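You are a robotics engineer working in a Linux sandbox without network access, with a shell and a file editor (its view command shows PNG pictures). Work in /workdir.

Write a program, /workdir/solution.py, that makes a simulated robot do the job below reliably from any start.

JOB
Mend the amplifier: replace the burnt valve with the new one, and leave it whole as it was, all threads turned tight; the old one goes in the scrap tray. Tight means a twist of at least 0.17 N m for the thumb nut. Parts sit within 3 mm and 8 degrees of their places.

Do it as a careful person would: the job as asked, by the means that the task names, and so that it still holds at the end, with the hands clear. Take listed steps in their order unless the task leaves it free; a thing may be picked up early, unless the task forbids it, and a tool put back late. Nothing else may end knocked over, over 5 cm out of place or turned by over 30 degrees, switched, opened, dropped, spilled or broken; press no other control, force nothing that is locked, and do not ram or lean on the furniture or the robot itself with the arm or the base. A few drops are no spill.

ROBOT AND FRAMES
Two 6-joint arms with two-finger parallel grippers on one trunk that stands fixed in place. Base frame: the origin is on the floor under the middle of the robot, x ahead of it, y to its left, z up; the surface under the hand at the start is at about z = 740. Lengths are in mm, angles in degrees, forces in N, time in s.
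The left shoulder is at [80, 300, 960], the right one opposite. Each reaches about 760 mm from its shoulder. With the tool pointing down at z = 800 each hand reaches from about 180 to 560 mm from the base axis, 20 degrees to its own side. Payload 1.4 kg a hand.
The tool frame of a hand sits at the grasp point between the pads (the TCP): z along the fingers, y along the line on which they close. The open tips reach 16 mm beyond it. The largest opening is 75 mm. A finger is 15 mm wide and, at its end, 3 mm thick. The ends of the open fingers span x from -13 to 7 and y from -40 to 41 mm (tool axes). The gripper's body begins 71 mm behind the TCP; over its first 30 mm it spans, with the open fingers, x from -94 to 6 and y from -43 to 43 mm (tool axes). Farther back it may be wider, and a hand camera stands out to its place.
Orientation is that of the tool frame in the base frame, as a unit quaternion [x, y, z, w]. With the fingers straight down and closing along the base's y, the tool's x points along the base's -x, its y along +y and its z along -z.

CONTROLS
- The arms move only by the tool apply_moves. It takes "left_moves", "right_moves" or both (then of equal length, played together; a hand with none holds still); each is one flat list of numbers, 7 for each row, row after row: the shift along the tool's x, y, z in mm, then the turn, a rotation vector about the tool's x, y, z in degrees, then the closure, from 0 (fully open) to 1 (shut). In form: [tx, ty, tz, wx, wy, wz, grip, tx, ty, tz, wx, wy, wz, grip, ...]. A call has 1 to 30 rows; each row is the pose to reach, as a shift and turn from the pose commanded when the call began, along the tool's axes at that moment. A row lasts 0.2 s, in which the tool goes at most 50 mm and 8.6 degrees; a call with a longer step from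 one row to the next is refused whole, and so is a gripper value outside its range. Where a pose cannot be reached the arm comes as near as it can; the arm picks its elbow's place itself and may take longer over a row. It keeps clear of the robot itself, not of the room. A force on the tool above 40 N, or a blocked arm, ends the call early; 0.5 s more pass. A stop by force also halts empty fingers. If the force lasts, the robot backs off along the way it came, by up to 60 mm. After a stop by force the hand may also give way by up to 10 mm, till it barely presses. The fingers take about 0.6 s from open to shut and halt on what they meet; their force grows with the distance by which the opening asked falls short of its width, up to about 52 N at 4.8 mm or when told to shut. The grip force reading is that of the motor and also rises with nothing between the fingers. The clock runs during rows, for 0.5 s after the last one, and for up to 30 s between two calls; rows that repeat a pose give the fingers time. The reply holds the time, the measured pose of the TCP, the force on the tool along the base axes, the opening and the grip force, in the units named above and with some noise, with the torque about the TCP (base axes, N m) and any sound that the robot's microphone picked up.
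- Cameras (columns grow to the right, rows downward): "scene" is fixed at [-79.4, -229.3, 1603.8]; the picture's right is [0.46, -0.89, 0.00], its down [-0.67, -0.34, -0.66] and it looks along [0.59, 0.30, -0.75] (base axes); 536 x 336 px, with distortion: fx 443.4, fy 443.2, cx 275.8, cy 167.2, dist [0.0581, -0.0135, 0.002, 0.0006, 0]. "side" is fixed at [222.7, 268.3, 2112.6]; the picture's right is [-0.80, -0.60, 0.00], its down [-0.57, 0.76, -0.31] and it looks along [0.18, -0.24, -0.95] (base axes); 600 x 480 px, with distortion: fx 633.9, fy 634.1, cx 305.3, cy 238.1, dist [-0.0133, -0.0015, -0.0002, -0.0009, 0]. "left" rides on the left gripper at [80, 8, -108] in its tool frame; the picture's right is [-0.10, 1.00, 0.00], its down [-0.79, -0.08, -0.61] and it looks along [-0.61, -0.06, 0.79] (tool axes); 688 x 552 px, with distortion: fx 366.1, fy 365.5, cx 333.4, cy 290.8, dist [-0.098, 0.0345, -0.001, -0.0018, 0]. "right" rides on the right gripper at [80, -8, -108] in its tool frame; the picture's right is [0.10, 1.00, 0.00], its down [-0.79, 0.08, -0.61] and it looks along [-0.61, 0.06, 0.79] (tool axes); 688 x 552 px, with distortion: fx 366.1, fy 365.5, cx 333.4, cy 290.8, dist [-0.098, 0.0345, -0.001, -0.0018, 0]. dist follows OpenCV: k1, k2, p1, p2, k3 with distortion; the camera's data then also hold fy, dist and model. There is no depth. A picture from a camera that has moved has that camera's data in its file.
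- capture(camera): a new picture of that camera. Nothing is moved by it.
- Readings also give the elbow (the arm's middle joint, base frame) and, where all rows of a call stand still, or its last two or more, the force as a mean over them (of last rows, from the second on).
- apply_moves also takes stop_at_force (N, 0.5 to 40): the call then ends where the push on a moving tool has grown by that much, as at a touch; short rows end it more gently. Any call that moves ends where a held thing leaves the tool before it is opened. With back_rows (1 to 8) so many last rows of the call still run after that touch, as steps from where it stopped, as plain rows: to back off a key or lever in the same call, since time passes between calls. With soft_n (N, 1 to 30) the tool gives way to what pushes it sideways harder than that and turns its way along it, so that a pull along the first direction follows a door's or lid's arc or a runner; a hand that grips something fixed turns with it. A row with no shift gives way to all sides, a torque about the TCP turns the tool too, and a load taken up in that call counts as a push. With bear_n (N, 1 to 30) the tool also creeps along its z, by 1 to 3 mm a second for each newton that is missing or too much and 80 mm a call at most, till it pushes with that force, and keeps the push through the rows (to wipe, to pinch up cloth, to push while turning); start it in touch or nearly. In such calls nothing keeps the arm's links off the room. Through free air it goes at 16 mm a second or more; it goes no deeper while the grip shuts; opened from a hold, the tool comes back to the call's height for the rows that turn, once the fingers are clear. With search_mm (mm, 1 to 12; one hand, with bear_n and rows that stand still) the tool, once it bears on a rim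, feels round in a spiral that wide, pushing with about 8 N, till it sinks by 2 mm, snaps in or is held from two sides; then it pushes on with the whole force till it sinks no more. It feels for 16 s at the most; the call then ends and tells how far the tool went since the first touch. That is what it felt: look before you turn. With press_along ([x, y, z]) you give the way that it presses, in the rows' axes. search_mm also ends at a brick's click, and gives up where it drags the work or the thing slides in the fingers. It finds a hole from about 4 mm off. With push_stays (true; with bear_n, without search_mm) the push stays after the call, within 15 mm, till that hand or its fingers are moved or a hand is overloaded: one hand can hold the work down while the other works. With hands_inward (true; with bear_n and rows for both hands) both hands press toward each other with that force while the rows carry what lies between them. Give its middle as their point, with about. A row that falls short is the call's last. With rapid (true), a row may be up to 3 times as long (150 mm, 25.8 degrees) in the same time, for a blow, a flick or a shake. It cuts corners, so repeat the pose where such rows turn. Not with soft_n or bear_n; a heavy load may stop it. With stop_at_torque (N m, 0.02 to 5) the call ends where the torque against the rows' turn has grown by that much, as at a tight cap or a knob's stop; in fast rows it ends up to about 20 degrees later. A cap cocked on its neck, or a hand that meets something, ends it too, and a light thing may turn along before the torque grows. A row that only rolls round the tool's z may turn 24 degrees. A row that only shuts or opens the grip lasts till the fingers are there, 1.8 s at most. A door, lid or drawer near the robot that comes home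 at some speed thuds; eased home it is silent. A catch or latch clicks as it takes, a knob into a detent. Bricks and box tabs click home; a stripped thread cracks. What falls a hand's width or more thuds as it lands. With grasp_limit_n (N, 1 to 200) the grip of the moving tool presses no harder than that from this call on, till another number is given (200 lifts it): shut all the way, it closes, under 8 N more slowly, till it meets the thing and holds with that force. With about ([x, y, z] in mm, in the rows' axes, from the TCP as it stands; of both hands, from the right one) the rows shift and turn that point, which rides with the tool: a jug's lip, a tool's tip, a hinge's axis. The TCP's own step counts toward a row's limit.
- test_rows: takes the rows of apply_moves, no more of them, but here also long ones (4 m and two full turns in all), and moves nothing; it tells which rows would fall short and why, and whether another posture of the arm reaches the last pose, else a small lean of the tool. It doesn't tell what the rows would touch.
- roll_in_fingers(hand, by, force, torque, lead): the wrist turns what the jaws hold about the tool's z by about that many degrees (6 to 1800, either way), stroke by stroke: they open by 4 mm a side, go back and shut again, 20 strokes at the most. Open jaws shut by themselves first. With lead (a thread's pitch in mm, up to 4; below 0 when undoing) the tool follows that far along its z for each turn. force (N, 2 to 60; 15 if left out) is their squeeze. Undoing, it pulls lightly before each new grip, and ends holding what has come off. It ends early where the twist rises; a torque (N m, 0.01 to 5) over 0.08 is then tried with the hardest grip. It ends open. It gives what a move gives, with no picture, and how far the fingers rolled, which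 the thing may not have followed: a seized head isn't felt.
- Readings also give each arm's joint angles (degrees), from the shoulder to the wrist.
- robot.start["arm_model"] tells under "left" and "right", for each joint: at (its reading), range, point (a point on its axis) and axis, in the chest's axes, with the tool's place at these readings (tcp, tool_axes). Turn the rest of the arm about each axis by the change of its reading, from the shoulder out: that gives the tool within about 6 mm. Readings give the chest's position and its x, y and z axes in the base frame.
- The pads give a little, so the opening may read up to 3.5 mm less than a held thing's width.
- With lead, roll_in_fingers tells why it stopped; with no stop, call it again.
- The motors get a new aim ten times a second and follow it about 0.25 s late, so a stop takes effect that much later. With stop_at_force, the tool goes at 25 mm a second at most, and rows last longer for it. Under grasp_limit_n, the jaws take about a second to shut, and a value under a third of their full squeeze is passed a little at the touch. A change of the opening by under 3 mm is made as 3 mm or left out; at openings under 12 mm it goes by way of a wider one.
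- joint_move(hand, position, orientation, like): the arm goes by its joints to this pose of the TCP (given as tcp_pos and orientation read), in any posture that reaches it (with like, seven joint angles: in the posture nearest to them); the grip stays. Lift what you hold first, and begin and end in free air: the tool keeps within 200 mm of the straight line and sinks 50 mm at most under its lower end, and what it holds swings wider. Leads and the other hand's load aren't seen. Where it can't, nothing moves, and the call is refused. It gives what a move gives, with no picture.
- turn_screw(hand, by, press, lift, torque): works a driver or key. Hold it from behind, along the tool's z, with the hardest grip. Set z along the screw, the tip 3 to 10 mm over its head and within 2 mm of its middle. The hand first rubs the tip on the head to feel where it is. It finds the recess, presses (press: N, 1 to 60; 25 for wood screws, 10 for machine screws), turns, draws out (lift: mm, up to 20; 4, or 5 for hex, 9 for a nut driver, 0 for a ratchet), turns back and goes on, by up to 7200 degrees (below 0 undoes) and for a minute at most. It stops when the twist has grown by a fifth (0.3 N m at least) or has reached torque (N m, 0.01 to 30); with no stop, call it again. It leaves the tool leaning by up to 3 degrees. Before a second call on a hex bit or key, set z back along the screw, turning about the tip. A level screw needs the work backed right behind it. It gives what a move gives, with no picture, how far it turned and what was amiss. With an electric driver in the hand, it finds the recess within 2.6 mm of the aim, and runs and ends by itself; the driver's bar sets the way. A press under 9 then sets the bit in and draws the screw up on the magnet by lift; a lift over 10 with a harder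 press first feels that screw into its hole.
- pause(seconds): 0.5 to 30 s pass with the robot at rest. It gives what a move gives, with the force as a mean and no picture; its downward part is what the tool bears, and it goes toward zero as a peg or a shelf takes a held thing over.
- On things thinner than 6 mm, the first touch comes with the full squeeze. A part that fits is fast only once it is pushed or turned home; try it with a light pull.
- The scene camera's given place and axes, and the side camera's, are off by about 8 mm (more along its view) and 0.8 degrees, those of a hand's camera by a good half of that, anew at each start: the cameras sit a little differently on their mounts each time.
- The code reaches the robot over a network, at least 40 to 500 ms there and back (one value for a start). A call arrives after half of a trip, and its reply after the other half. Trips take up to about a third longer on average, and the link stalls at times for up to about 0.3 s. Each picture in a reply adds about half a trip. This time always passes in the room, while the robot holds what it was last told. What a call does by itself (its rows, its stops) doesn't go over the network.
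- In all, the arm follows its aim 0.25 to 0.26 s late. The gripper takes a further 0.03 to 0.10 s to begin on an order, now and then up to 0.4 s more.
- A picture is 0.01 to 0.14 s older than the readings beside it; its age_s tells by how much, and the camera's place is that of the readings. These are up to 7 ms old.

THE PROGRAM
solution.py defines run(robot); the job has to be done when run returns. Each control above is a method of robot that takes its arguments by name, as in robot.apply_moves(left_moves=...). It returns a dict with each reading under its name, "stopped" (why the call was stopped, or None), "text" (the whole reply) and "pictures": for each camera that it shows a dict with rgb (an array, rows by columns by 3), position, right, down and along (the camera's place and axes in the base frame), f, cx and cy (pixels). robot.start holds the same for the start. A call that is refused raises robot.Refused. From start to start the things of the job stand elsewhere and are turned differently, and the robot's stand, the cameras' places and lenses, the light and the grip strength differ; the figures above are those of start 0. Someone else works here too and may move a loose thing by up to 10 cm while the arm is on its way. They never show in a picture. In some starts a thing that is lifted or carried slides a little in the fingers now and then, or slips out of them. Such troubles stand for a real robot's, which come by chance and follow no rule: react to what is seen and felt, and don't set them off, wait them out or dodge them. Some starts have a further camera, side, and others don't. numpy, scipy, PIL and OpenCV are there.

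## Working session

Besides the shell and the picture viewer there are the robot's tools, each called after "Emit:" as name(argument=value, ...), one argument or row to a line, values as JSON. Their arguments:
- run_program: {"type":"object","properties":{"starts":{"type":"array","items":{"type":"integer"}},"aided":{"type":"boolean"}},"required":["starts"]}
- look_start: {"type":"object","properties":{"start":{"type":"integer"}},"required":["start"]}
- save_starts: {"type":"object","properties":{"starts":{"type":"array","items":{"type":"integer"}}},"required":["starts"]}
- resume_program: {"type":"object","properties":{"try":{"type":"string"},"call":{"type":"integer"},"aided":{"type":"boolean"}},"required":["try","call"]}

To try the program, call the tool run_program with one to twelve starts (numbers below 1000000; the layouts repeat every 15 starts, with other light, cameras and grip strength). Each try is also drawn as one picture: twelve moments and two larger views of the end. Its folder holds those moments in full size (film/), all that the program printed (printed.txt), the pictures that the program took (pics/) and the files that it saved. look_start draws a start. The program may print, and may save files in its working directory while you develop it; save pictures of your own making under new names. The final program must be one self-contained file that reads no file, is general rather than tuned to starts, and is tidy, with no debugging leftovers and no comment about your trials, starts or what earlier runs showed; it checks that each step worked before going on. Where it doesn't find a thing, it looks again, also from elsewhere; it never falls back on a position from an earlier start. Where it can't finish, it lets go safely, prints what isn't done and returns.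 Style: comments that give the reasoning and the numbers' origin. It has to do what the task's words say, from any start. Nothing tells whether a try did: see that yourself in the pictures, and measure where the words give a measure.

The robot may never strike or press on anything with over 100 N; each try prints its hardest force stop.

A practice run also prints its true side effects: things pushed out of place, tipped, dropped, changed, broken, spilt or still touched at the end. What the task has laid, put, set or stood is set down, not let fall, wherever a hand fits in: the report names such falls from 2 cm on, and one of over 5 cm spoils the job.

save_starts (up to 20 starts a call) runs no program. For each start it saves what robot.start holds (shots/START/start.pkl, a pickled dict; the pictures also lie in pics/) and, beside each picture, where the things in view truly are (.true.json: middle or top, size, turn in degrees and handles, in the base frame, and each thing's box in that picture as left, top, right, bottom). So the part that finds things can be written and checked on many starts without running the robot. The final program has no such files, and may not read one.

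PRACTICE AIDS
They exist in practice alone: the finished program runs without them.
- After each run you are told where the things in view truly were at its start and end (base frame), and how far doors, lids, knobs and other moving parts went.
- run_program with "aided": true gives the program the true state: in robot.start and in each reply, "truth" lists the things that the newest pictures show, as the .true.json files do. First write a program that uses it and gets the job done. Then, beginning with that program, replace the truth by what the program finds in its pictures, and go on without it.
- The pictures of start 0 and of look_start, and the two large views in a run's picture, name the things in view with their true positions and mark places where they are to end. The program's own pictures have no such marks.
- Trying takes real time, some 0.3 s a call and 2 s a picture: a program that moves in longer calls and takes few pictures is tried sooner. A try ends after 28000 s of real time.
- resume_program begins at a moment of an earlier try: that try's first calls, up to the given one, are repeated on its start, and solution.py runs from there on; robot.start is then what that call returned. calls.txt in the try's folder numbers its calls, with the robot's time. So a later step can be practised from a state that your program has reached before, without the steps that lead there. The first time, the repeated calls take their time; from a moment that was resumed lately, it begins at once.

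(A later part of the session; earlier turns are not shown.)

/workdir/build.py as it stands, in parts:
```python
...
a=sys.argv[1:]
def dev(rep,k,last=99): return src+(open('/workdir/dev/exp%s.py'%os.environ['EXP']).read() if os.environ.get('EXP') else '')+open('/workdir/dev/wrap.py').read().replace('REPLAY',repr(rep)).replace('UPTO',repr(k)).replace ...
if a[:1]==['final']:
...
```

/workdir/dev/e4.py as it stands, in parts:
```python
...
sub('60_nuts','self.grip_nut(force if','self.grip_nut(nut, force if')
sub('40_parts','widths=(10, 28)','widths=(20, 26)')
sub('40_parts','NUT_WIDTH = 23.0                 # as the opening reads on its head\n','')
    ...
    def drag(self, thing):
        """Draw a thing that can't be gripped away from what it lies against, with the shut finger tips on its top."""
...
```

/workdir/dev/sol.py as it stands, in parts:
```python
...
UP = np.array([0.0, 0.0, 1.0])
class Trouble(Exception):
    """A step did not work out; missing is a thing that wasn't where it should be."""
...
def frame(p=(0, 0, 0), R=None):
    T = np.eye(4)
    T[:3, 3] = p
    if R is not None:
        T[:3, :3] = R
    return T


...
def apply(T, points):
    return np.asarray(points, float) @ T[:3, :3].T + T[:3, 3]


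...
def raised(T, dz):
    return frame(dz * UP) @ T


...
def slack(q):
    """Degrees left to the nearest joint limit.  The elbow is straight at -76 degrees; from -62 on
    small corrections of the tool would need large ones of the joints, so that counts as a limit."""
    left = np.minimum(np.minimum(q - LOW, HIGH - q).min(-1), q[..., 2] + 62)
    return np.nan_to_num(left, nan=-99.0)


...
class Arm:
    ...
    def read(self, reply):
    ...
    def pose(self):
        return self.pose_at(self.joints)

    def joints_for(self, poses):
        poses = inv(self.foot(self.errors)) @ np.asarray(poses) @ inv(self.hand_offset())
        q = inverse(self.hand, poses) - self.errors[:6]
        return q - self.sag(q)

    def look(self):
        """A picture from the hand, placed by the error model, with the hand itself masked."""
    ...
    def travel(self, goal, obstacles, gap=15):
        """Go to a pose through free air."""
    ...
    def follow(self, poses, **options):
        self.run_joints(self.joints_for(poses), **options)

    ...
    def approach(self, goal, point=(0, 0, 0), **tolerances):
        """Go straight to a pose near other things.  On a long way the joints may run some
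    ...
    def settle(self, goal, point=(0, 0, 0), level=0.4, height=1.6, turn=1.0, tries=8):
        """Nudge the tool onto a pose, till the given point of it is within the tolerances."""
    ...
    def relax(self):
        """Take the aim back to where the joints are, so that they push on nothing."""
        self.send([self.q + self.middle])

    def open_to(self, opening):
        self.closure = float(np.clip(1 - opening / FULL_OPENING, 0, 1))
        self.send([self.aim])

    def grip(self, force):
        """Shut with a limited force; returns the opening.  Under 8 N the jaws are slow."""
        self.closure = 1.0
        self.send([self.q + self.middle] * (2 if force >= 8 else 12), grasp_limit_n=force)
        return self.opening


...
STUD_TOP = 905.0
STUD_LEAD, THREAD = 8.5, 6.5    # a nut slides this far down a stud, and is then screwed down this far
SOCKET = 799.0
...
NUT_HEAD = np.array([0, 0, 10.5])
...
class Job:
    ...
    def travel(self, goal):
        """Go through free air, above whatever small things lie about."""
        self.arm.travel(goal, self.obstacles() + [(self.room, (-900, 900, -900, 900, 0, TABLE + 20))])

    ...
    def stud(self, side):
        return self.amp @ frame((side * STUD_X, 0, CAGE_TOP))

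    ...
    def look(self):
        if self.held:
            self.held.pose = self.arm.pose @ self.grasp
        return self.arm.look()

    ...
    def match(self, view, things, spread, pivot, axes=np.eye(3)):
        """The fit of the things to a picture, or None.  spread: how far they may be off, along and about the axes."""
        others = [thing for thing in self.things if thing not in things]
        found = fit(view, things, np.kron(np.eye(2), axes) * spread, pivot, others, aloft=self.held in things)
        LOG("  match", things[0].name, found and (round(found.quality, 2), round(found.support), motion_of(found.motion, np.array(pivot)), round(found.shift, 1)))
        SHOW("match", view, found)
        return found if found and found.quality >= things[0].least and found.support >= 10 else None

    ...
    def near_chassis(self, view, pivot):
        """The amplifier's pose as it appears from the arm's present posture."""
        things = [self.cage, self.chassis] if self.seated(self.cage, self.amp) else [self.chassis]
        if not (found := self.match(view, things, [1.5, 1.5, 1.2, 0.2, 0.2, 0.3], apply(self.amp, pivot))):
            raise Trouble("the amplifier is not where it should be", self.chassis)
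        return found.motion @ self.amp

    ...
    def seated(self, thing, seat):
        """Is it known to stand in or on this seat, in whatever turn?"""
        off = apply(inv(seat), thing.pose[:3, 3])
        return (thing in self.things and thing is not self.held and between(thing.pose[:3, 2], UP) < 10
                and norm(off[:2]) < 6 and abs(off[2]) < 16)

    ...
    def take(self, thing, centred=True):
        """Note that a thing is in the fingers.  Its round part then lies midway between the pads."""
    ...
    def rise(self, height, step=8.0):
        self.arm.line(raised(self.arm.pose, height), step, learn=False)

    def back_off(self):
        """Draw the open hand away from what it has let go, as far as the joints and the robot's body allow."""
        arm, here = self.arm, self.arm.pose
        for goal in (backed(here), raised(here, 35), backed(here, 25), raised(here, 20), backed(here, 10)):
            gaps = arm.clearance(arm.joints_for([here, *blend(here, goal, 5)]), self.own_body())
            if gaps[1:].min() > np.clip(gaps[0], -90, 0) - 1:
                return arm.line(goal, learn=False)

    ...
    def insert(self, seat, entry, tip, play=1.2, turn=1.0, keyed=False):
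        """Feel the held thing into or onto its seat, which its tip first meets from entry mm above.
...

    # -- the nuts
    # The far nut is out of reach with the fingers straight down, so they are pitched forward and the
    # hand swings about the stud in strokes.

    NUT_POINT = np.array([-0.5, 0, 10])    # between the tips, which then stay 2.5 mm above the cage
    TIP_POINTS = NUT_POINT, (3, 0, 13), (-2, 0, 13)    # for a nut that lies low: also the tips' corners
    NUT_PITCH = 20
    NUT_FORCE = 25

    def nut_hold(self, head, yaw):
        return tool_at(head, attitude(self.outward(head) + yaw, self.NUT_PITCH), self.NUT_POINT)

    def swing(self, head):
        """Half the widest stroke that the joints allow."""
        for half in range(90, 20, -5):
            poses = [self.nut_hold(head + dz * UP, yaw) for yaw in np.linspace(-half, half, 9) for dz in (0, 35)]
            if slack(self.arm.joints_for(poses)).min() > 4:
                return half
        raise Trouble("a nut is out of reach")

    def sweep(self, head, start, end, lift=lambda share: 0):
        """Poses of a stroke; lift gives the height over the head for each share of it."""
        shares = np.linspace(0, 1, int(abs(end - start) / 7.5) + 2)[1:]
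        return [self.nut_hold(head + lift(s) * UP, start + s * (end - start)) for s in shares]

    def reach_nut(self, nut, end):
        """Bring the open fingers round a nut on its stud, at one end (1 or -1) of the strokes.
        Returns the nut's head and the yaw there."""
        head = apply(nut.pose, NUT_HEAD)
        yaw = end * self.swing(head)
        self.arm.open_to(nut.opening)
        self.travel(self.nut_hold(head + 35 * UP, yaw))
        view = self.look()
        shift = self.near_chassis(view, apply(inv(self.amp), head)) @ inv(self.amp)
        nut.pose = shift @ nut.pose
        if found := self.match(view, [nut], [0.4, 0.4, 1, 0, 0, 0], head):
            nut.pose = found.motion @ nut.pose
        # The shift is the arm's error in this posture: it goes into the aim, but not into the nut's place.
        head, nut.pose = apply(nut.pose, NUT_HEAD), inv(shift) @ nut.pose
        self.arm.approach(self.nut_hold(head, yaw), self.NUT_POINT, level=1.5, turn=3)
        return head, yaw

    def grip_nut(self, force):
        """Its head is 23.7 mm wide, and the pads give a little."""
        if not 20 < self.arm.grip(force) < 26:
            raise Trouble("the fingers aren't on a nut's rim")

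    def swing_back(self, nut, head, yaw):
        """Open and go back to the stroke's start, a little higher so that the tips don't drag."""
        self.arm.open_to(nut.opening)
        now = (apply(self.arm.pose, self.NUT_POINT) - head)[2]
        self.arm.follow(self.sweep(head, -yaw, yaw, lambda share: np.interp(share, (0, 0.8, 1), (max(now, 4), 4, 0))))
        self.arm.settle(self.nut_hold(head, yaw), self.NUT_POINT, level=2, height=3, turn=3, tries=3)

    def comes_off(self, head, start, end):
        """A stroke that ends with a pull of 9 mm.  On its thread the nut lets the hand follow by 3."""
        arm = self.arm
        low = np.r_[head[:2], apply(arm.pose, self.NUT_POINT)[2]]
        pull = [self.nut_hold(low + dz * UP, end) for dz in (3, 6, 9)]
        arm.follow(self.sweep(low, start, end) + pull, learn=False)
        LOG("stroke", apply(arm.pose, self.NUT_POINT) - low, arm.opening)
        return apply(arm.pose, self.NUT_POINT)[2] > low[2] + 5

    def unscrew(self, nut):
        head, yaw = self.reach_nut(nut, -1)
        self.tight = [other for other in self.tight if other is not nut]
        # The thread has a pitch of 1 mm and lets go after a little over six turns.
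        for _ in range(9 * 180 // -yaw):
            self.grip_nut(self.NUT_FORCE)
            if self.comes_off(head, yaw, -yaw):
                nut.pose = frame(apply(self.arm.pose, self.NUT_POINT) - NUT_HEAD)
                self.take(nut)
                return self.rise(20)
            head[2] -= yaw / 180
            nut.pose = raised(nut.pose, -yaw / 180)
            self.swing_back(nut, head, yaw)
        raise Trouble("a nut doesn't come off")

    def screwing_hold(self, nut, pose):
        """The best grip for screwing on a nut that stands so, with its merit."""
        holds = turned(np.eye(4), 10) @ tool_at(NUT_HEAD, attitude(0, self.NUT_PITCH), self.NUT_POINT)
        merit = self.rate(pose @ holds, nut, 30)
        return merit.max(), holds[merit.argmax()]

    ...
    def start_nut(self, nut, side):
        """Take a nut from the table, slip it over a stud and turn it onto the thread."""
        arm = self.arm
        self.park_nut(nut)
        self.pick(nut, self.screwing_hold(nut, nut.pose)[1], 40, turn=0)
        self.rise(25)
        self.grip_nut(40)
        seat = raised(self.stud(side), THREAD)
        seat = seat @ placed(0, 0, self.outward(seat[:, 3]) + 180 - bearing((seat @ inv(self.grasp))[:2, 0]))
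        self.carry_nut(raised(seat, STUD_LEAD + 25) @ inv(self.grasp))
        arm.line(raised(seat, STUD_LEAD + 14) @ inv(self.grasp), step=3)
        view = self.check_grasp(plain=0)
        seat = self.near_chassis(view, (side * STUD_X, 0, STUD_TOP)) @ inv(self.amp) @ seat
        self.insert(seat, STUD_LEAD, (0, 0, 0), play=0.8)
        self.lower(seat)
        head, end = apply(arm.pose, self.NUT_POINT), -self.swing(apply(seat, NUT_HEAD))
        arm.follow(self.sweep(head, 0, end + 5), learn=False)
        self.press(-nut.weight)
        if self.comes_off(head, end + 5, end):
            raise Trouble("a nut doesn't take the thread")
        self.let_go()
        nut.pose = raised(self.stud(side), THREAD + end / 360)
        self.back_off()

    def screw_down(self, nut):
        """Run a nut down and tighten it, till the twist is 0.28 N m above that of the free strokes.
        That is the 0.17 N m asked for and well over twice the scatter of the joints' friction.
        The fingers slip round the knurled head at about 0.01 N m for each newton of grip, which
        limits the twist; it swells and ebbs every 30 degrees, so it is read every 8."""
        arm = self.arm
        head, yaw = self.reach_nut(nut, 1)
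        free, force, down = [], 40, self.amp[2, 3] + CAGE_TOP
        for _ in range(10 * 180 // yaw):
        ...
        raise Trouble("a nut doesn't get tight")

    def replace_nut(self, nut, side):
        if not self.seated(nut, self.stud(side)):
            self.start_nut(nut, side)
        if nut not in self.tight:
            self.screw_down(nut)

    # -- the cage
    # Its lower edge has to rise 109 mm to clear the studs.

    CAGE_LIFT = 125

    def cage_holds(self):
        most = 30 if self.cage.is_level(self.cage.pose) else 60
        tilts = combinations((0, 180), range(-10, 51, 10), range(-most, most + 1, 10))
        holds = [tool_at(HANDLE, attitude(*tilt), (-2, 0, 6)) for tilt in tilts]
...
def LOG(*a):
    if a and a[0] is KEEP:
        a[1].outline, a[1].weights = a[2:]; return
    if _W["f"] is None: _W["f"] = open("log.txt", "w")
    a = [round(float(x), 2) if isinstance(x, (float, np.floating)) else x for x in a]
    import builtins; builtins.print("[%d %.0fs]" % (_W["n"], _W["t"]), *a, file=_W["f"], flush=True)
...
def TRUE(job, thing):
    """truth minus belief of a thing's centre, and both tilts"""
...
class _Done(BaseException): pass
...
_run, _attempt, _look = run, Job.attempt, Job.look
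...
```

```bash
cd /workdir; python3 - <<'EOF'
import sys;sys.path.insert(0,'/workdir/dev');from ed import *
sub('40_parts','STUD_LEAD, THREAD = 8.5, 6.5    # a nut slides this far down a stud, and is then screwed down this far',
 'STUD_LEAD, THREAD = 8.9, 6.1    # a nut slides this far down a stud, and is then screwed down this far, 1 mm a turn')
cut('60_nuts','    def swing(self, head):','    def sweep(self','''    def swing(self, pose):
        """Half the widest stroke that the joints allow round a nut that stands so."""
        head = apply(pose, NUT_HEAD)
        for half in range(90, 20, -5):
            poses = [self.nut_hold(head + dz * UP, yaw) for yaw in np.linspace(-half, half, 9) for dz in (0, 35)]
            if slack(self.arm.joints_for(poses)).min() > 4:
                return half
        raise Trouble("a nut is out of reach")

''')
cut('60_nuts','    def reach_nut(self','    def grip_nut','''    def reach_nut(self, nut, yaw):
        """Bring the open fingers round a nut on its stud.  Returns its head as it appears from this posture.
        That holds the arm's errors too, so the nut's own pose, whose height counts its turns, stays as it is."""
        known, head = nut.pose, apply(nut.pose, NUT_HEAD)
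        self.arm.open_to(nut.opening)
        self.travel(self.nut_hold(head + 35 * UP, yaw))
        view = self.look()
        nut.pose = self.near_chassis(view, apply(inv(self.amp), head)) @ inv(self.amp) @ known
        if found := self.match(view, [nut], [0.4, 0.4, 1, 0, 0, 0], head):
            nut.pose = found.motion @ nut.pose
        head, nut.pose = apply(nut.pose, NUT_HEAD), known
        self.arm.approach(self.nut_hold(head, yaw), self.NUT_POINT, level=1.5, turn=3)
        return head

''')
cut('60_nuts','    def swing_back(self','    def comes_off','''    def swing_back(self, nut, head, start, end):
        """Open and go back to a stroke's start, a little higher so that the tips don't drag."""
        self.arm.open_to(nut.opening)
        now = (apply(self.arm.pose, self.NUT_POINT) - head)[2]
        self.arm.follow(self.sweep(head, end, start, lambda s: np.interp(s, (0, 0.8, 1), (max(now, 4), 4, 0))))
        self.arm.settle(self.nut_hold(head, start), self.NUT_POINT, level=2, height=3, turn=3, tries=3)

''')
cut('60_nuts','    def unscrew(self','    def screwing_hold','''    def unscrew(self, nut):
        half = self.swing(nut.pose)
        head = self.reach_nut(nut, -half)
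        self.tight = [other for other in self.tight if other is not nut]
        for _ in range(9 * 180 // half):    # nine turns are half as many again as the thread has
            self.grip_nut(self.NUT_FORCE)
            if self.comes_off(head, -half, half):
                nut.pose = frame(apply(self.arm.pose, self.NUT_POINT) - NUT_HEAD)
                self.take(nut)
                return self.rise(20)
            head[2] += half / 180
            nut.pose = raised(nut.pose, half / 180)
            self.swing_back(nut, head, -half, half)
        raise Trouble("a nut doesn't come off")

''')
sub('60_nuts','-self.swing(apply(seat, NUT_HEAD))','-self.swing(seat)')
cut('60_nuts','    def screw_down(self','    # -- the cage','''    def run_down(self, nut, seat):
        """Spin a nut down in long strokes till a third of a turn is left.  Fingers that went on slipping
        round a seated nut for the rest of such a stroke would work their way off its head."""
        left = min((inv(seat) @ nut.pose)[2, 3], THREAD)
        nut.pose = raised(seat, left)
        if left < 0.4:
            return
        half = self.swing(nut.pose)
        head = self.reach_nut(nut, half)
        count = int(np.ceil((left - 1 / 3) * 180 / half))
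        turns = (left - 1 / 3) / count
        for stroke in range(count):
            if stroke:
                self.swing_back(nut, head, half, half - 360 * turns)
            self.grip_nut(20)
            nut.pose = raised(nut.pose, -turns)
            self.arm.follow(self.sweep(head, half, half - 360 * turns), learn=False)
            LOG("  spin", half, turns, (inv(seat) @ nut.pose)[2, 3], apply(self.arm.pose, self.NUT_POINT) - head, self.arm.opening, TRUE(self, nut))
            head[2] -= turns
        self.arm.open_to(nut.opening)
        self.back_off()

    def twists(self, head, marks):
        """The twist read at each mark of a stroke."""
        for start, end in zip(marks, marks[1:]):
            self.arm.follow(self.sweep(head, start, end), learn=False)
            LOG("  twist", end, self.arm.twist, apply(self.arm.pose, self.NUT_POINT) - head, self.arm.opening, TRUE(self, min(self.nuts, key=lambda nut: norm(nut.pose[:3, 3] - head))))
            yield self.arm.twist

    def tighten(self, nut):
        """Short strokes, till the twist is 0.28 N m above that of a stroke with open fingers.  That is
        the 0.17 N m asked for and well over twice the scatter of the joints' friction.
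        The fingers slip round the knurled head at about 0.01 N m for each newton of grip, which
        limits the twist; it swells and ebbs every 30 degrees, so it is read every 8."""
        marks, force = np.array([56, 32, 24, 16, 8, 0]) - self.swing(nut.pose), 40
        head = self.reach_nut(nut, marks[0])
        idle = np.median(list(self.twists(head + 3 * UP, marks)))
        for _ in range(20):    # three turns, in case the count is off
            self.swing_back(nut, head, marks[0], marks[-1])
            self.grip_nut(force)
            for twist in self.twists(head, marks):
                if twist - idle >= 0.28:
                    self.arm.relax()
                    self.arm.open_to(nut.opening)
                    self.tight.append(nut)
                    self.back_off()
                    return print("a nut is tight at %.2f N m" % (twist - idle))
                force = min(force + 2 * (twist - idle > 0.1), 52)
        raise Trouble("a nut doesn't get tight")

    def replace_nut(self, nut, side):
        if not self.seated(nut, self.stud(side)):
            self.start_nut(nut, side)
        if nut not in self.tight:
            self.run_down(nut, self.stud(side))
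            self.tighten(nut)

''')
EOF
cat > dev/exp5.py <<'EOF'

# ==== experiment: short slipping strokes round seated nuts with the grip point shifted along the pads
def _hook(job, k):
    arm = job.arm; base = Job.NUT_POINT.copy()
    for nut, side in zip(job.nuts, (1, -1)):
        nut.pose = job.stud(side); Job.NUT_POINT = base
        marks = np.array([56, 32, 24, 16, 8, 0]) - job.swing(nut.pose)
        head = job.reach_nut(nut, marks[0])
        LOG("SLIP idle", np.round(list(job.twists(head + 3 * UP, marks)), 2))
        for dx in (0, 2, 3.5, 5, -2, -4, -6, -8, 0, -2):
            Job.NUT_POINT = base + (dx, 0, -0.36 * dx)
            job.swing_back(nut, head, marks[0], marks[-1])
            try:
                a = arm.pose[:3, :3].T @ (apply(arm.pose, job.NUT_POINT) - head)
                w = arm.grip(40)
                t = np.round(list(job.twists(head, marks)), 2)
                LOG("SLIP", side, dx, "held", w, arm.opening, t, a, arm.pose[:3, :3].T @ (apply(arm.pose, job.NUT_POINT) - head))
            except Trouble as x:
                LOG("SLIP", side, dx, "OFF", w, a); arm.read(job.robot.pause(seconds=1)); arm.relax()
        arm.open_to(36); job.back_off()
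    raise _Done()
EOF
python3 dev/lint.py; EXP=5 python3 build.py 066_start311,061_start224 14
```

```text
undefined KEEP in __init__
unused globals set()
attr? __dict__ 952
attr? append 1675
unused attrs set()
long lines []
resume 066_start311 call 701
resume 061_start224 call 671
```

Emit:
resume_program(
  try="066_start311",
  call=701,
  aided=true,
)

```text
start 311: the program ran to its end; ended at 2115 s after 198 calls; force stops 0; side effects: none; picture: runs/070_start311/film.png
truly, at the start (base frame, mm): valve cage middle [425.0, -170.0, 860.0], turned -135.0 degrees; preamp valve middle [467.0, -128.0, 821.0], turned -135.0 degrees; new valve middle [537.0, 53.0, 755.0], turned 32.0 degrees; rectifier valve middle [383.0, -213.0, 826.0], turned -135.0 degrees; thumb nut middle [496.0, -99.0, 897.0], turned -135.0 degrees; thumb nut middle [354.0, -242.0, 897.0], turned -135.0 degrees; burnt valve middle [425.0, -170.0, 831.0], turned -135.0 degrees; amp scrap top [684.0, -104.0, 744.0], turned -156.0 degrees; amplifier chassis middle [448.0, -193.0, 822.0], turned -135.0 degrees; amplifier tone knob middle [352.0, -180.0, 775.0], turned to -135.0 degrees (shut -135.0, open 135.0); red bar magnet middle [319.0, -401.0, 752.0], turned -135.0 degrees; amplifier volume knob middle [386.0, -146.0, 775.0], turned to -135.0 degrees (shut -135.0, open 135.0); brass base plate middle [270.0, -352.0, 760.0], turned -135.0 degrees; blue bar magnet middle [349.0, -431.0, 752.0], turned -135.0 degrees; bass pickup cover middle [395.0, -482.0, 750.0], turned -135.0 degrees; cream bobbin middle [163.0, -441.0, 746.0], turned -135.0 degrees
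truly, at the end (base frame, mm): valve cage middle [424.0, -171.0, 860.0], turned -135.0 degrees; preamp valve middle [467.0, -128.0, 821.0], turned -135.0 degrees; new valve middle [425.0, -170.0, 831.0], turned -135.0 degrees; rectifier valve middle [383.0, -213.0, 826.0], turned -135.0 degrees; thumb nut middle [496.0, -99.0, 897.0], turned 161.0 degrees; thumb nut middle [354.0, -242.0, 897.0], turned -100.0 degrees; burnt valve middle [708.0, -110.0, 759.0], turned 23.0 degrees; amp scrap top [684.0, -104.0, 744.0], turned -156.0 degrees; amplifier chassis middle [448.0, -193.0, 822.0], turned -135.0 degrees; amplifier volume knob middle [386.0, -146.0, 775.0], turned to -135.0 degrees (shut -135.0, open 135.0); amplifier tone knob middle [352.0, -180.0, 775.0], turned to -135.0 degrees (shut -135.0, open 135.0); scrap tray middle [684.0, -104.0, 753.0], turned -156.0 degrees; leaflet middle [731.0, -369.0, 873.0], turned -133.0 degrees; brass base plate middle [270.0, -352.0, 760.0], turned -135.0 degrees; red bar magnet middle [319.0, -401.0, 752.0], turned -135.0 degrees; blue bar magnet middle [349.0, -431.0, 752.0], turned -135.0 degrees
truly, parts that move: amplifier tone knob turns from -135 (shut) to 135 (open) degrees: -135 at the start, -135 to -135 on the way, -135 at the end; amplifier volume knob turns from -135 (shut) to 135 (open) degrees: -135 at the start, -135 to -135 on the way, -135 at the end
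```

Emit:
resume_program(
  try="061_start224",
  call=671,
  aided=true,
)

```text
start 224: the program ran to its end; ended at 1931 s after 206 calls; force stops 0; side effects: none; picture: runs/071_start224/film.png
truly, at the start (base frame, mm): valve cage middle [425.0, -170.0, 860.0], turned -135.0 degrees; preamp valve middle [467.0, -128.0, 821.0], turned -135.0 degrees; new valve middle [403.0, -17.0, 755.0], turned 137.0 degrees; rectifier valve middle [383.0, -213.0, 826.0], turned -135.0 degrees; thumb nut middle [496.0, -99.0, 897.0], turned -135.0 degrees; thumb nut middle [354.0, -242.0, 897.0], turned -135.0 degrees; burnt valve middle [425.0, -170.0, 831.0], turned -135.0 degrees; amp scrap top [632.0, -56.0, 744.0], turned -161.0 degrees; amplifier chassis middle [448.0, -193.0, 822.0], turned -135.0 degrees; amplifier tone knob middle [352.0, -180.0, 775.0], turned to -135.0 degrees (shut -135.0, open 135.0); red bar magnet middle [319.0, -401.0, 752.0], turned -135.0 degrees; amplifier volume knob middle [386.0, -146.0, 775.0], turned to -135.0 degrees (shut -135.0, open 135.0); brass base plate middle [270.0, -352.0, 760.0], turned -135.0 degrees; blue bar magnet middle [349.0, -431.0, 752.0], turned -135.0 degrees; bass pickup cover middle [395.0, -482.0, 750.0], turned -135.0 degrees; cream bobbin middle [163.0, -441.0, 746.0], turned -135.0 degrees
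truly, at the end (base frame, mm): valve cage middle [424.0, -171.0, 860.0], turned -135.0 degrees; preamp valve middle [467.0, -128.0, 821.0], turned -135.0 degrees; new valve middle [425.0, -170.0, 831.0], turned -133.0 degrees; rectifier valve middle [383.0, -213.0, 826.0], turned -135.0 degrees; thumb nut middle [496.0, -99.0, 897.0], turned 160.0 degrees; thumb nut middle [354.0, -242.0, 897.0], turned -84.0 degrees; burnt valve middle [636.0, -44.0, 759.0], turned 173.0 degrees; amp scrap top [632.0, -56.0, 744.0], turned -161.0 degrees; amplifier chassis middle [448.0, -193.0, 822.0], turned -135.0 degrees; amplifier volume knob middle [386.0, -146.0, 775.0], turned to -135.0 degrees (shut -135.0, open 135.0); amplifier tone knob middle [352.0, -180.0, 775.0], turned to -135.0 degrees (shut -135.0, open 135.0); scrap tray middle [632.0, -56.0, 753.0], turned -161.0 degrees; leaflet middle [775.0, -310.0, 873.0], turned -126.0 degrees; brass base plate middle [270.0, -352.0, 760.0], turned -135.0 degrees; blue bar magnet middle [349.0, -431.0, 752.0], turned -135.0 degrees; bass pickup cover middle [395.0, -482.0, 750.0], turned -135.0 degrees
truly, parts that move: amplifier tone knob turns from -135 (shut) to 135 (open) degrees: -135 at the start, -135 to -135 on the way, -135 at the end; amplifier volume knob turns from -135 (shut) to 135 (open) degrees: -135 at the start, -135 to -135 on the way, -135 at the end
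```

```bash
cd /workdir; for r in $(ls -d runs/070* runs/071*); do echo $r; grep "SLIP\|match\|Trace\|Error" $r/log.txt | cut -c1-170; done
```

```text
runs/070_start311
[706 1779s]   match cage (0.46, 322, array([-1.1 , -0.02, -0.48, -0.11,  0.09,  0.12]), 1.9)
[706 1779s]   match nut (0.58, 72, array([0.2 , 0.61, 0.57, 0.  , 0.  , 0.  ]), 1.2)
[715 1794s] SLIP idle [0.06 0.07 0.07 0.04 0.01]
[723 1809s] SLIP 1 0 held 22.1 22.9 [0.22 0.14 0.49 0.39 0.28] [-1.11  1.04 -0.88] [0.46 0.45 0.35]
[731 1823s] SLIP 1 2 held 21.8 22.9 [0.22 0.1  0.38 0.45 0.29] [-0.89  0.19 -1.01] [0.22 0.46 0.48]
[739 1836s] SLIP 1 3.5 held 22.1 22.5 [0.21 0.12 0.31 0.39 0.31] [-0.58  0.22 -1.46] [-2.13  0.78  1.05]
[743 1845s] SLIP 1 5 OFF 21.8 [-1.42  0.15 -0.59]
[754 1864s] SLIP 1 -2 held 22.3 22.9 [0.26 0.13 0.31 0.38 0.34] [ 0.31 -1.83 -0.7 ] [-1.03  0.54  0.78]
[761 1877s] SLIP 1 -4 OFF 22.3 [-0.42  0.44 -1.62]
[771 1893s] SLIP 1 -6 OFF 22.3 [-0.24 -0.16 -0.97]
[779 1906s] SLIP 1 -8 OFF 22.1 [-0.63  0.71 -0.74]
[790 1924s] SLIP 1 0 held 22.5 22.9 [0.32 0.16 0.22 0.41 0.32] [ 0.02 -0.61 -0.33] [-0.66  0.43  1.02]
[798 1938s] SLIP 1 -2 held 22.5 22.9 [0.29 0.19 0.24 0.46 0.35] [ 0.07  0.09 -0.37] [-1.35  0.58  1.16]
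[804 1948s]   match cage (0.45, 141, array([-1.53,  0.83, -0.73,  0.14, -0.06,  0.16]), 2.8)
[804 1948s]   match nut (0.53, 48, array([0.11, 0.56, 0.51, 0.  , 0.  , 0.  ]), 1.1)
[813 1964s] SLIP idle [0.05 0.06 0.04 0.07 0.06]
[821 1978s] SLIP -1 0 held 22.7 22.7 [0.29 0.22 0.26 0.45 0.36] [-0.18  1.1   1.42] [-1.01  1.59  2.01]
[829 1991s] SLIP -1 2 held 22.5 22.7 [0.35 0.25 0.1  0.38 0.39] [0.43 1.28 1.28] [0.31 1.16 2.02]
[837 2005s] SLIP -1 3.5 held 22.7 22.5 [0.4  0.29 0.17 0.31 0.4 ] [1.33 0.45 0.96] [1.07 0.9  1.77]
[845 2019s] SLIP -1 5 held 22.9 22.3 [0.36 0.32 0.13 0.27 0.44] [ 1.05 -1.2   0.88] [1.68 1.03 1.21]
[854 2034s] SLIP -1 -2 held 22.9 22.3 [0.48 0.31 0.21 0.27 0.53] [-0.07 -0.25  2.08] [-2.53  1.3   3.  ]
[863 2050s] SLIP -1 -4 held 23.1 21.4 [0.43 0.3  0.11 0.28 0.17] [-1.03 -0.77  2.22] [5.89 0.7  0.09]
[869 2062s] SLIP -1 -6 OFF 22.9 [-0.01 -1.06  1.2 ]
[876 2075s] SLIP -1 -8 OFF 22.1 [0.21 0.54 1.12]
[887 2093s] SLIP -1 0 held 23.1 22.1 [0.46 0.32 0.23 0.22 0.52] [ 0.8  -0.49  0.74] [-1.67  1.25  2.49]
[894 2106s] SLIP -1 -2 OFF 23.1 [ 0.51 -0.44  1.19]
runs/071_start224
[675 1615s]   match cage (0.46, 346, array([-0.43, -1.06,  0.15, -0.14,  0.13,  0.08]), 1.3)
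[675 1615s]   match nut (0.58, 76, array([0.28, 0.71, 0.31, 0.  , 0.  , 0.  ]), 1.2)
[686 1632s] SLIP idle [0.08 0.07 0.03 0.04 0.05]
[694 1645s] SLIP 1 0 held 23.0 22.0 [0.43 0.39 0.24 0.16 0.38] [ 0.16  0.3  -1.76] [-1.03  0.29 -0.35]
[702 1657s] SLIP 1 2 held 23.0 22.0 [0.46 0.36 0.28 0.12 0.38] [ 0.41  0.36 -0.57] [-0.69  0.71  0.45]
[710 1670s] SLIP 1 3.5 held 23.0 21.5 [0.45 0.51 0.09 0.21 0.35] [1.22 0.66 0.05] [-6.41  0.43  2.67]
[717 1682s] SLIP 1 5 OFF 23.0 [-0.41 -0.17 -1.2 ]
[728 1697s] SLIP 1 -2 held 23.0 22.0 [0.45 0.45 0.34 0.22 0.29] [-0.52 -1.47 -0.39] [-2.08  0.13  0.35]
[736 1710s] SLIP 1 -4 held 23.0 22.0 [0.37 0.48 0.33 0.23 0.23] [ 0.94 -0.42 -1.1 ] [-3.21  0.01  0.67]
[744 1723s] SLIP 1 -6 held 23.0 20.2 [0.31 0.39 0.09 0.16 0.28] [0.45 0.13 0.14] [ 4.68  0.28 -1.43]
[748 1730s] SLIP 1 -8 OFF 22.0 [ 0.41 -0.26 -1.73]
[759 1747s] SLIP 1 0 held 23.0 22.2 [0.34 0.51 0.42 0.26 0.11] [ 0.9  -1.27  0.8 ] [-0.5   0.15  1.63]
[767 1759s] SLIP 1 -2 held 22.8 22.2 [0.34 0.43 0.37 0.26 0.12] [-0.12  0.48 -0.02] [-1.99  0.24  1.19]
[773 1769s]   match cage (0.37, 98, array([-0.94, -0.29,  0.59, -0.04, -0.02,  0.02]), 1.0)
[773 1769s]   match nut (0.47, 44, array([-0.06,  0.38,  0.44,  0.  ,  0.  ,  0.  ]), 0.9)
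[786 1788s] SLIP idle [0.07 0.11 0.08 0.08 0.05]
[797 1805s] SLIP -1 0 held 22.5 23.0 [0.12 0.4  0.55 0.43 0.34] [1.8  0.13 2.36] [-0.96  1.03  2.52]
[807 1820s] SLIP -1 2 held 22.5 22.8 [0.34 0.17 0.38 0.46 0.37] [ 0.91 -0.29  2.54] [-0.    1.15  1.65]
[815 1832s] SLIP -1 3.5 held 22.2 22.8 [0.41 0.2  0.31 0.51 0.4 ] [1.52 0.28 2.45] [1.11 1.06 2.29]
[824 1846s] SLIP -1 5 held 22.2 22.8 [0.34 0.2  0.23 0.52 0.4 ] [1.01 0.09 1.99] [1.86 1.15 0.84]
[833 1860s] SLIP -1 -2 held 22.5 22.8 [0.41 0.22 0.27 0.54 0.4 ] [ 1.25 -0.51  2.43] [-2.78  1.15  2.79]
[839 1871s] SLIP -1 -4 OFF 22.8 [ 1.33 -0.29  2.28]
[848 1885s] SLIP -1 -6 OFF 22.2 [ 0.5  -0.2   0.33]
[856 1898s] SLIP -1 -8 OFF 22.2 [1.24 0.15 1.65]
[867 1914s] SLIP -1 0 held 22.8 22.5 [0.43 0.28 0.15 0.44 0.47] [ 0.82 -0.59 -0.46] [-2.01  0.91  0.67]
[875 1927s] SLIP -1 -2 held 22.8 22.5 [0.41 0.23 0.18 0.37 0.44] [ 0.67 -0.87  1.26] [-4.07  0.87  2.  ]
```

```bash
cd /workdir; for r in 065_start310 064_start302 064_start303; do echo $r; grep -v "^truly" runs/$r/printed.txt | cut -c1-120; grep -B12 -m1 pause runs/$r/calls.txt | awk '{printf "%s:%s:%s ", $1,$2,substr($4,1,5)}'; echo; done; grep -h "TROUBLE.*left the tool" runs/0[4-6]*/log.txt | sed 's/.*measured one//' | sort | uniq -c | sort -rn | cut -c1-150
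```

```text
065_start310
taking off a nut: the arm stopped: stopped in row 14 (right hand): the held thing left the tool; the commanded pose is n
a nut is tight at 0.28 N m
a nut is tight at 0.42 N m
The amplifier is mended.
225:686.2:apply 226:687.5:apply 227:694.2:apply 228:695.2:apply 229:696.7:apply 230:703.5:apply 231:704.7:apply 232:711.5:apply 233:712.4:apply 234:715.4:apply 235:715.6:captu 236:721.5:apply 237:723.7:pause 
064_start302
a nut is tight at 0.38 N m
screwing on a nut: the arm stopped: stopped in row 7 (right hand): the held thing left the tool; the commanded pose is n
a nut is tight at 0.41 N m
The amplifier is mended.
504:1287.8:apply 505:1291.4:apply 506:1291.4:captu 507:1293.8:apply 508:1295.8:apply 509:1297.2:apply 510:1298.5:apply 511:1299.9:apply 512:1301.3:apply 513:1302.7:apply 514:1303.7:apply 515:1306.2:apply 516:1308.2:pause 
064_start303
taking off a nut: the arm stopped: stopped in row 9 (left hand): the held thing left the tool; the commanded pose is now
a nut is tight at 0.34 N m
screwing on a nut: the nut is not where it should be
a nut is tight at 0.37 N m
The amplifier is mended.
237:725.7:apply 238:732.5:apply 239:733.6:apply 240:734.8:apply 241:741.3:apply 242:742.5:apply 243:749.4:apply 244:750.4:apply 245:752.2:apply 246:752.6:captu 247:758.0:apply 248:761.4:apply 249:763.7:pause 
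      4  ['remove_nut', 'park_nut', 'put_down', 'set_down', 'carry_nut', 'travel', 'travel', 'run_joints', 'send']
      2  ['stand_valve', 'pick_lying_valve', 'lay_out_valve', 'fetch', 'rise', 'line', 'follow', 'run_joints', 'send']
      2  ['replace_nut', 'start_nut', 'rise', 'line', 'follow', 'run_joints', 'send']
      2  ['park_cage', 'carry_cage', 'line', 'follow', 'run_joints', 'send']
      1  ['remove_nut', 'park_nut', 'put_down', 'set_down', 'carry_nut', 'travel', 'travel', 'run_joints', '_dropping_send', 'send']
      1  ['park_nut', 'put_down', 'set_down', 'carry_nut', 'travel', 'travel', 'run_joints', 'send']
      1  ['park_nut', 'pick_fallen_nut', 'rise', 'line', 'follow', 'run_joints', 'send']
      1  ['drop', 'travel', 'travel', 'run_joints', 'send']
```

```bash
cd /workdir; sed -n 1,243p src/52_fallen.py | grep -n "def \|stud" ; grep -n "def examine_nut" -A62 src/52_fallen.py; grep -n "def sightings" -A32 src/52_fallen.py
```

```text
4:    def tints(self, view, covers=()):
22:    def colour_map(like, shown):
25:    def valve_map(self, view):
35:    def brass_map(self, view):
44:    def cage_sight(self, view):
53:    def below(self, place):
57:    def resting_places(self, thing, target):
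78:    def guess_poses(self, view, thing, target, colours):
100:    def weigh(self, view, colours, thing, pose, covariance):
118:    def view_anew(self, place, views, reach=(150, 220)):
120:        def apart(eyes):
127:    def look_for(self, thing, view, target):
148:    def brass_spots(self, view):
158:    def nut_shapes(self, view, nut, place):
184:    def examine_nut(self, nut, place):
210:    def examine_cage(self, view, place):
227:    def sightings(self, thing):
184:    def examine_nut(self, nut, place):
185-        """The pose of a nut near a place, from three sides, or None if what lies there isn't one."""
186-        views = [self.view_of(place, reach=(150, 220), worth=partial(aslant, place))]
187-        for _ in range(2):
188-            views.append(self.view_anew(place, views))
189-        scores, shares, points = map(np.array, zip(*(self.nut_shapes(view, nut, place) for view in views)))
190-        # Its middle is where the lines of sight meet.
191-        rays = unit(points - [[view.eye] for view in views])
192-        square = np.eye(3) - rays[..., None] * rays[..., None, :]
193-        middles = np.linalg.solve(square.sum(0) + 1e-3 * np.eye(3),
194-                                  (square @ points[..., None]).sum(0) + 1e-3 * place[:, None])[..., 0]
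195-        misses = norm(square @ (points - middles)[..., None], axis=(2, 3)).mean(0)
196-        turns = np.array(nut.attitudes())
197-        rests = self.below(np.median(middles, 0))[2] + nut.rest_height(turns)
198-        # Unless it leans on something, it lies in one of its four ways, and at that way's height.
199-        leaning = ~np.isin(np.degrees(np.arccos(turns[:, 2, 2])).round(), NUT_RESTS)
200-        aloft = middles[:, 2] - rests
201-        total = scores.mean(0) - 4 * misses ** 2 - np.minimum(3 * aloft ** 2 + 15 * leaning, 30 + 200 * (aloft < 0))
202-        best = total.argmax()
203-        LOG("  examine", apply(inv(self.amp), middles[best]), shares[:, best], scores[:, best].round(), round(misses[best], 1), round(middles[best, 2] - rests[best], 1), round(between(turns[best, :, 2], UP)), round(bearing(turns[best, :, 2])), {t: int(total[np.degrees(np.arccos(turns[:, 2, 2])).round() == t].max()) for t in range(0, 181, 15)})
204-        if np.median(shares[:, best]) < 0.63 or misses[best] > 4:
205-            return None
206-        if aloft[best] < 3:
207-            middles[best, 2] = rests[best]
208-        return tool_at(middles[best], turns[best], NUT_HEAD)
209-
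210-    def examine_cage(self, view, place):
211-        """The pose of the cage near a place in a picture, from two more sides, or None if it isn't there."""
212-        sights, middle = [self.cage_sight(view)], CAGE_BOX.mean(0)
213-        pose = tool_at(place + 30 * UP, rot(z=bearing(self.cage.pose[:2, 0])), middle)
214-        while True:
215-            rolled = [pose @ motion(np.array([0, 0, 0, roll, 0, 0]), middle) for roll in range(0, 360, 45)]
216-            spread = np.array([35, 35, 35, 20, 8, 20]) / len(sights)
217-            pose = max((climb(lambda poses: sum(sight.score(poses) for sight in sights), start, spread, middle)
218-                        for start in rolled), key=lambda found: found[1])[0]
219-            LOG("  cage", apply(inv(self.amp), apply(pose, middle)), between(pose[:3, 2], UP))
220-            if np.mean([sight.bears_out(pose) for sight in sights]) < 0.5:
221-                return None
222-            if len(sights) == 3:
223-                return pose
224-            view = self.view_anew(apply(pose, middle), [sight.view for sight in sights], (240, 300))
225-            sights.append(self.cage_sight(view))
226-
227-    def sightings(self, thing):
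228-        """Poses in which a lost thing is seen, beginning where it was last."""
229-        last = self.below(apply(thing.pose, thing.middle))
230-        places = apply(self.room, [(x, y, TABLE) for x, y in TABLE_SPOTS] + [(x, 40, DECK) for x in (-70, 70)])
231-        tried = []
232-        for target in np.array([last, *places[np.argsort(norm(places - last, axis=1))]]) + 15 * UP:
233-            with suppress(NoView):
234-                view = self.view_of(target, reach=(240, 300) if thing is self.cage else (190, 270))
235-                if thing is self.cage:
236-                    yield self.examine_cage(view, target)
237-                elif thing not in self.nuts:
238-                    yield self.look_for(thing, view, target)
239-                else:
240-                    for spot in sorted(self.brass_spots(view), key=lambda spot: norm(spot - last)):
241-                        if all(norm(spot - other) > 10 for other in tried):
242-                            tried.append(spot)
243-                            yield self.examine_nut(thing, spot)
244-
245-    def retrieve(self, thing):
246-        """Find a thing that has fallen or been moved."""
227:    def sightings(self, thing):
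228-        """Poses in which a lost thing is seen, beginning where it was last."""
229-        last = self.below(apply(thing.pose, thing.middle))
230-        places = apply(self.room, [(x, y, TABLE) for x, y in TABLE_SPOTS] + [(x, 40, DECK) for x in (-70, 70)])
231-        tried = []
232-        for target in np.array([last, *places[np.argsort(norm(places - last, axis=1))]]) + 15 * UP:
233-            with suppress(NoView):
234-                view = self.view_of(target, reach=(240, 300) if thing is self.cage else (190, 270))
235-                if thing is self.cage:
236-                    yield self.examine_cage(view, target)
237-                elif thing not in self.nuts:
238-                    yield self.look_for(thing, view, target)
239-                else:
240-                    for spot in sorted(self.brass_spots(view), key=lambda spot: norm(spot - last)):
241-                        if all(norm(spot - other) > 10 for other in tried):
242-                            tried.append(spot)
243-                            yield self.examine_nut(thing, spot)
244-
245-    def retrieve(self, thing):
246-        """Find a thing that has fallen or been moved."""
247-        self.lose(thing)
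248-        pose = next((pose for pose in self.sightings(thing) if pose is not None), None)
249-        if pose is None:
250-            raise Trouble("the %s is nowhere to be seen" % thing.name)
251-        # The cage looks the same either way round, and is to stay as it was.
252-        flipped = thing is self.cage and pose[:3, 0] @ thing.pose[:3, 0] < 0
253-        thing.pose, self.lost = pose @ placed(0, 0, 180 * flipped), None
254-        self.things.append(thing)
255-        LOG("  retrieved", thing.name, apply(inv(self.amp), apply(pose, thing.middle)), TRUE(self, thing))
```

```bash
cd /workdir; python3 - <<'EOF'
import sys;sys.path.insert(0,'/workdir/dev');from ed import *
sub('60_nuts','''        for _ in range(9 * 180 // half):    # nine turns are half as many again as the thread has
            self.grip_nut(self.NUT_FORCE)
''','''        for stroke in range(9 * 180 // half):    # nine turns are half as many again as the thread has
            self.grip_nut(25 if stroke else 52)    # the hardest grip, to break it loose
''')
sub('60_nuts','''    NUT_FORCE = 25
''','')
EOF
grep -n NUT_FORCE src/*.py
cat > dev/exp6.py <<'EOF'

# ==== experiment: undo the tightened nuts again; the first is dropped onto its stud when it goes back
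def _hook(job, k):
    lower, state = Job.lower, dict(n=0)
    def dropping(job, place, *a, **kw):
        if job.held in job.nuts and place[2, 3] > 880 and not state["n"]:
            state["n"] = 1; LOG("DROP on stud")
            job.arm.open_to(36); job.rise(30); job.arm.grip(20)
            raise Trouble("forced drop")
        return lower(job, place, *a, **kw)
    Job.lower = dropping
    for nut, side in zip(job.nuts, (1, -1)):
        nut.pose = job.stud(side)
        LOG("EXP off", _attempt(job, "off", job.remove_nut, nut, side))
        LOG("EXP on", _attempt(job, "on", job.replace_nut, nut, side))
EOF
EXP=6 python3 build.py 066_start311,061_start224 14
```

```text
resume 066_start311 call 701
resume 061_start224 call 671
```

Emit:
resume_program(
  try="066_start311",
  call=701,
  aided=true,
)

```text
start 311: the program ran to its end; ended at 3032 s after 479 calls; force stops 0; side effects: none; picture: runs/072_start311/film.png
truly, at the start (base frame, mm): valve cage middle [425.0, -170.0, 860.0], turned -135.0 degrees; preamp valve middle [467.0, -128.0, 821.0], turned -135.0 degrees; new valve middle [537.0, 53.0, 755.0], turned 32.0 degrees; rectifier valve middle [383.0, -213.0, 826.0], turned -135.0 degrees; thumb nut middle [496.0, -99.0, 897.0], turned -135.0 degrees; thumb nut middle [354.0, -242.0, 897.0], turned -135.0 degrees; burnt valve middle [425.0, -170.0, 831.0], turned -135.0 degrees; amp scrap top [684.0, -104.0, 744.0], turned -156.0 degrees; amplifier chassis middle [448.0, -193.0, 822.0], turned -135.0 degrees; amplifier tone knob middle [352.0, -180.0, 775.0], turned to -135.0 degrees (shut -135.0, open 135.0); red bar magnet middle [319.0, -401.0, 752.0], turned -135.0 degrees; amplifier volume knob middle [386.0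, -146.0, 775.0], turned to -135.0 degrees (shut -135.0, open 135.0); brass base plate middle [270.0, -352.0, 760.0], turned -135.0 degrees; blue bar magnet middle [349.0, -431.0, 752.0], turned -135.0 degrees; bass pickup cover middle [395.0, -482.0, 750.0], turned -135.0 degrees; cream bobbin middle [163.0, -441.0, 746.0], turned -135.0 degrees
truly, at the end (base frame, mm): valve cage middle [424.0, -171.0, 860.0], turned -135.0 degrees; preamp valve middle [467.0, -128.0, 821.0], turned -135.0 degrees; new valve middle [425.0, -170.0, 831.0], turned -135.0 degrees; rectifier valve middle [383.0, -213.0, 826.0], turned -135.0 degrees; thumb nut middle [496.0, -99.0, 897.0], turned -83.0 degrees; thumb nut middle [354.0, -242.0, 897.0], turned -16.0 degrees; burnt valve middle [708.0, -110.0, 759.0], turned 23.0 degrees; amp scrap top [684.0, -104.0, 744.0], turned -156.0 degrees; amplifier tone knob middle [352.0, -180.0, 775.0], turned to -135.0 degrees (shut -135.0, open 135.0); brass base plate middle [270.0, -352.0, 760.0], turned -135.0 degrees; red bar magnet middle [319.0, -401.0, 752.0], turned -135.0 degrees; amplifier chassis middle [448.0, -193.0, 822.0], turned -135.0 degrees; blue bar magnet middle [349.0, -431.0, 752.0], turned -135.0 degrees; amplifier volume knob middle [386.0, -146.0, 775.0], turned to -135.0 degrees (shut -135.0, open 135.0); bass pickup cover middle [395.0, -482.0, 750.0], turned -135.0 degrees; cream bobbin middle [163.0, -441.0, 746.0], turned -135.0 degrees
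truly, parts that move: amplifier tone knob turns from -135 (shut) to 135 (open) degrees: -135 at the start, -135 to -135 on the way, -135 at the end; amplifier volume knob turns from -135 (shut) to 135 (open) degrees: -135 at the start, -135 to -135 on the way, -135 at the end
on: forced drop
a nut is tight at 0.32 N m
a nut is tight at 0.28 N m
The amplifier is mended.
```

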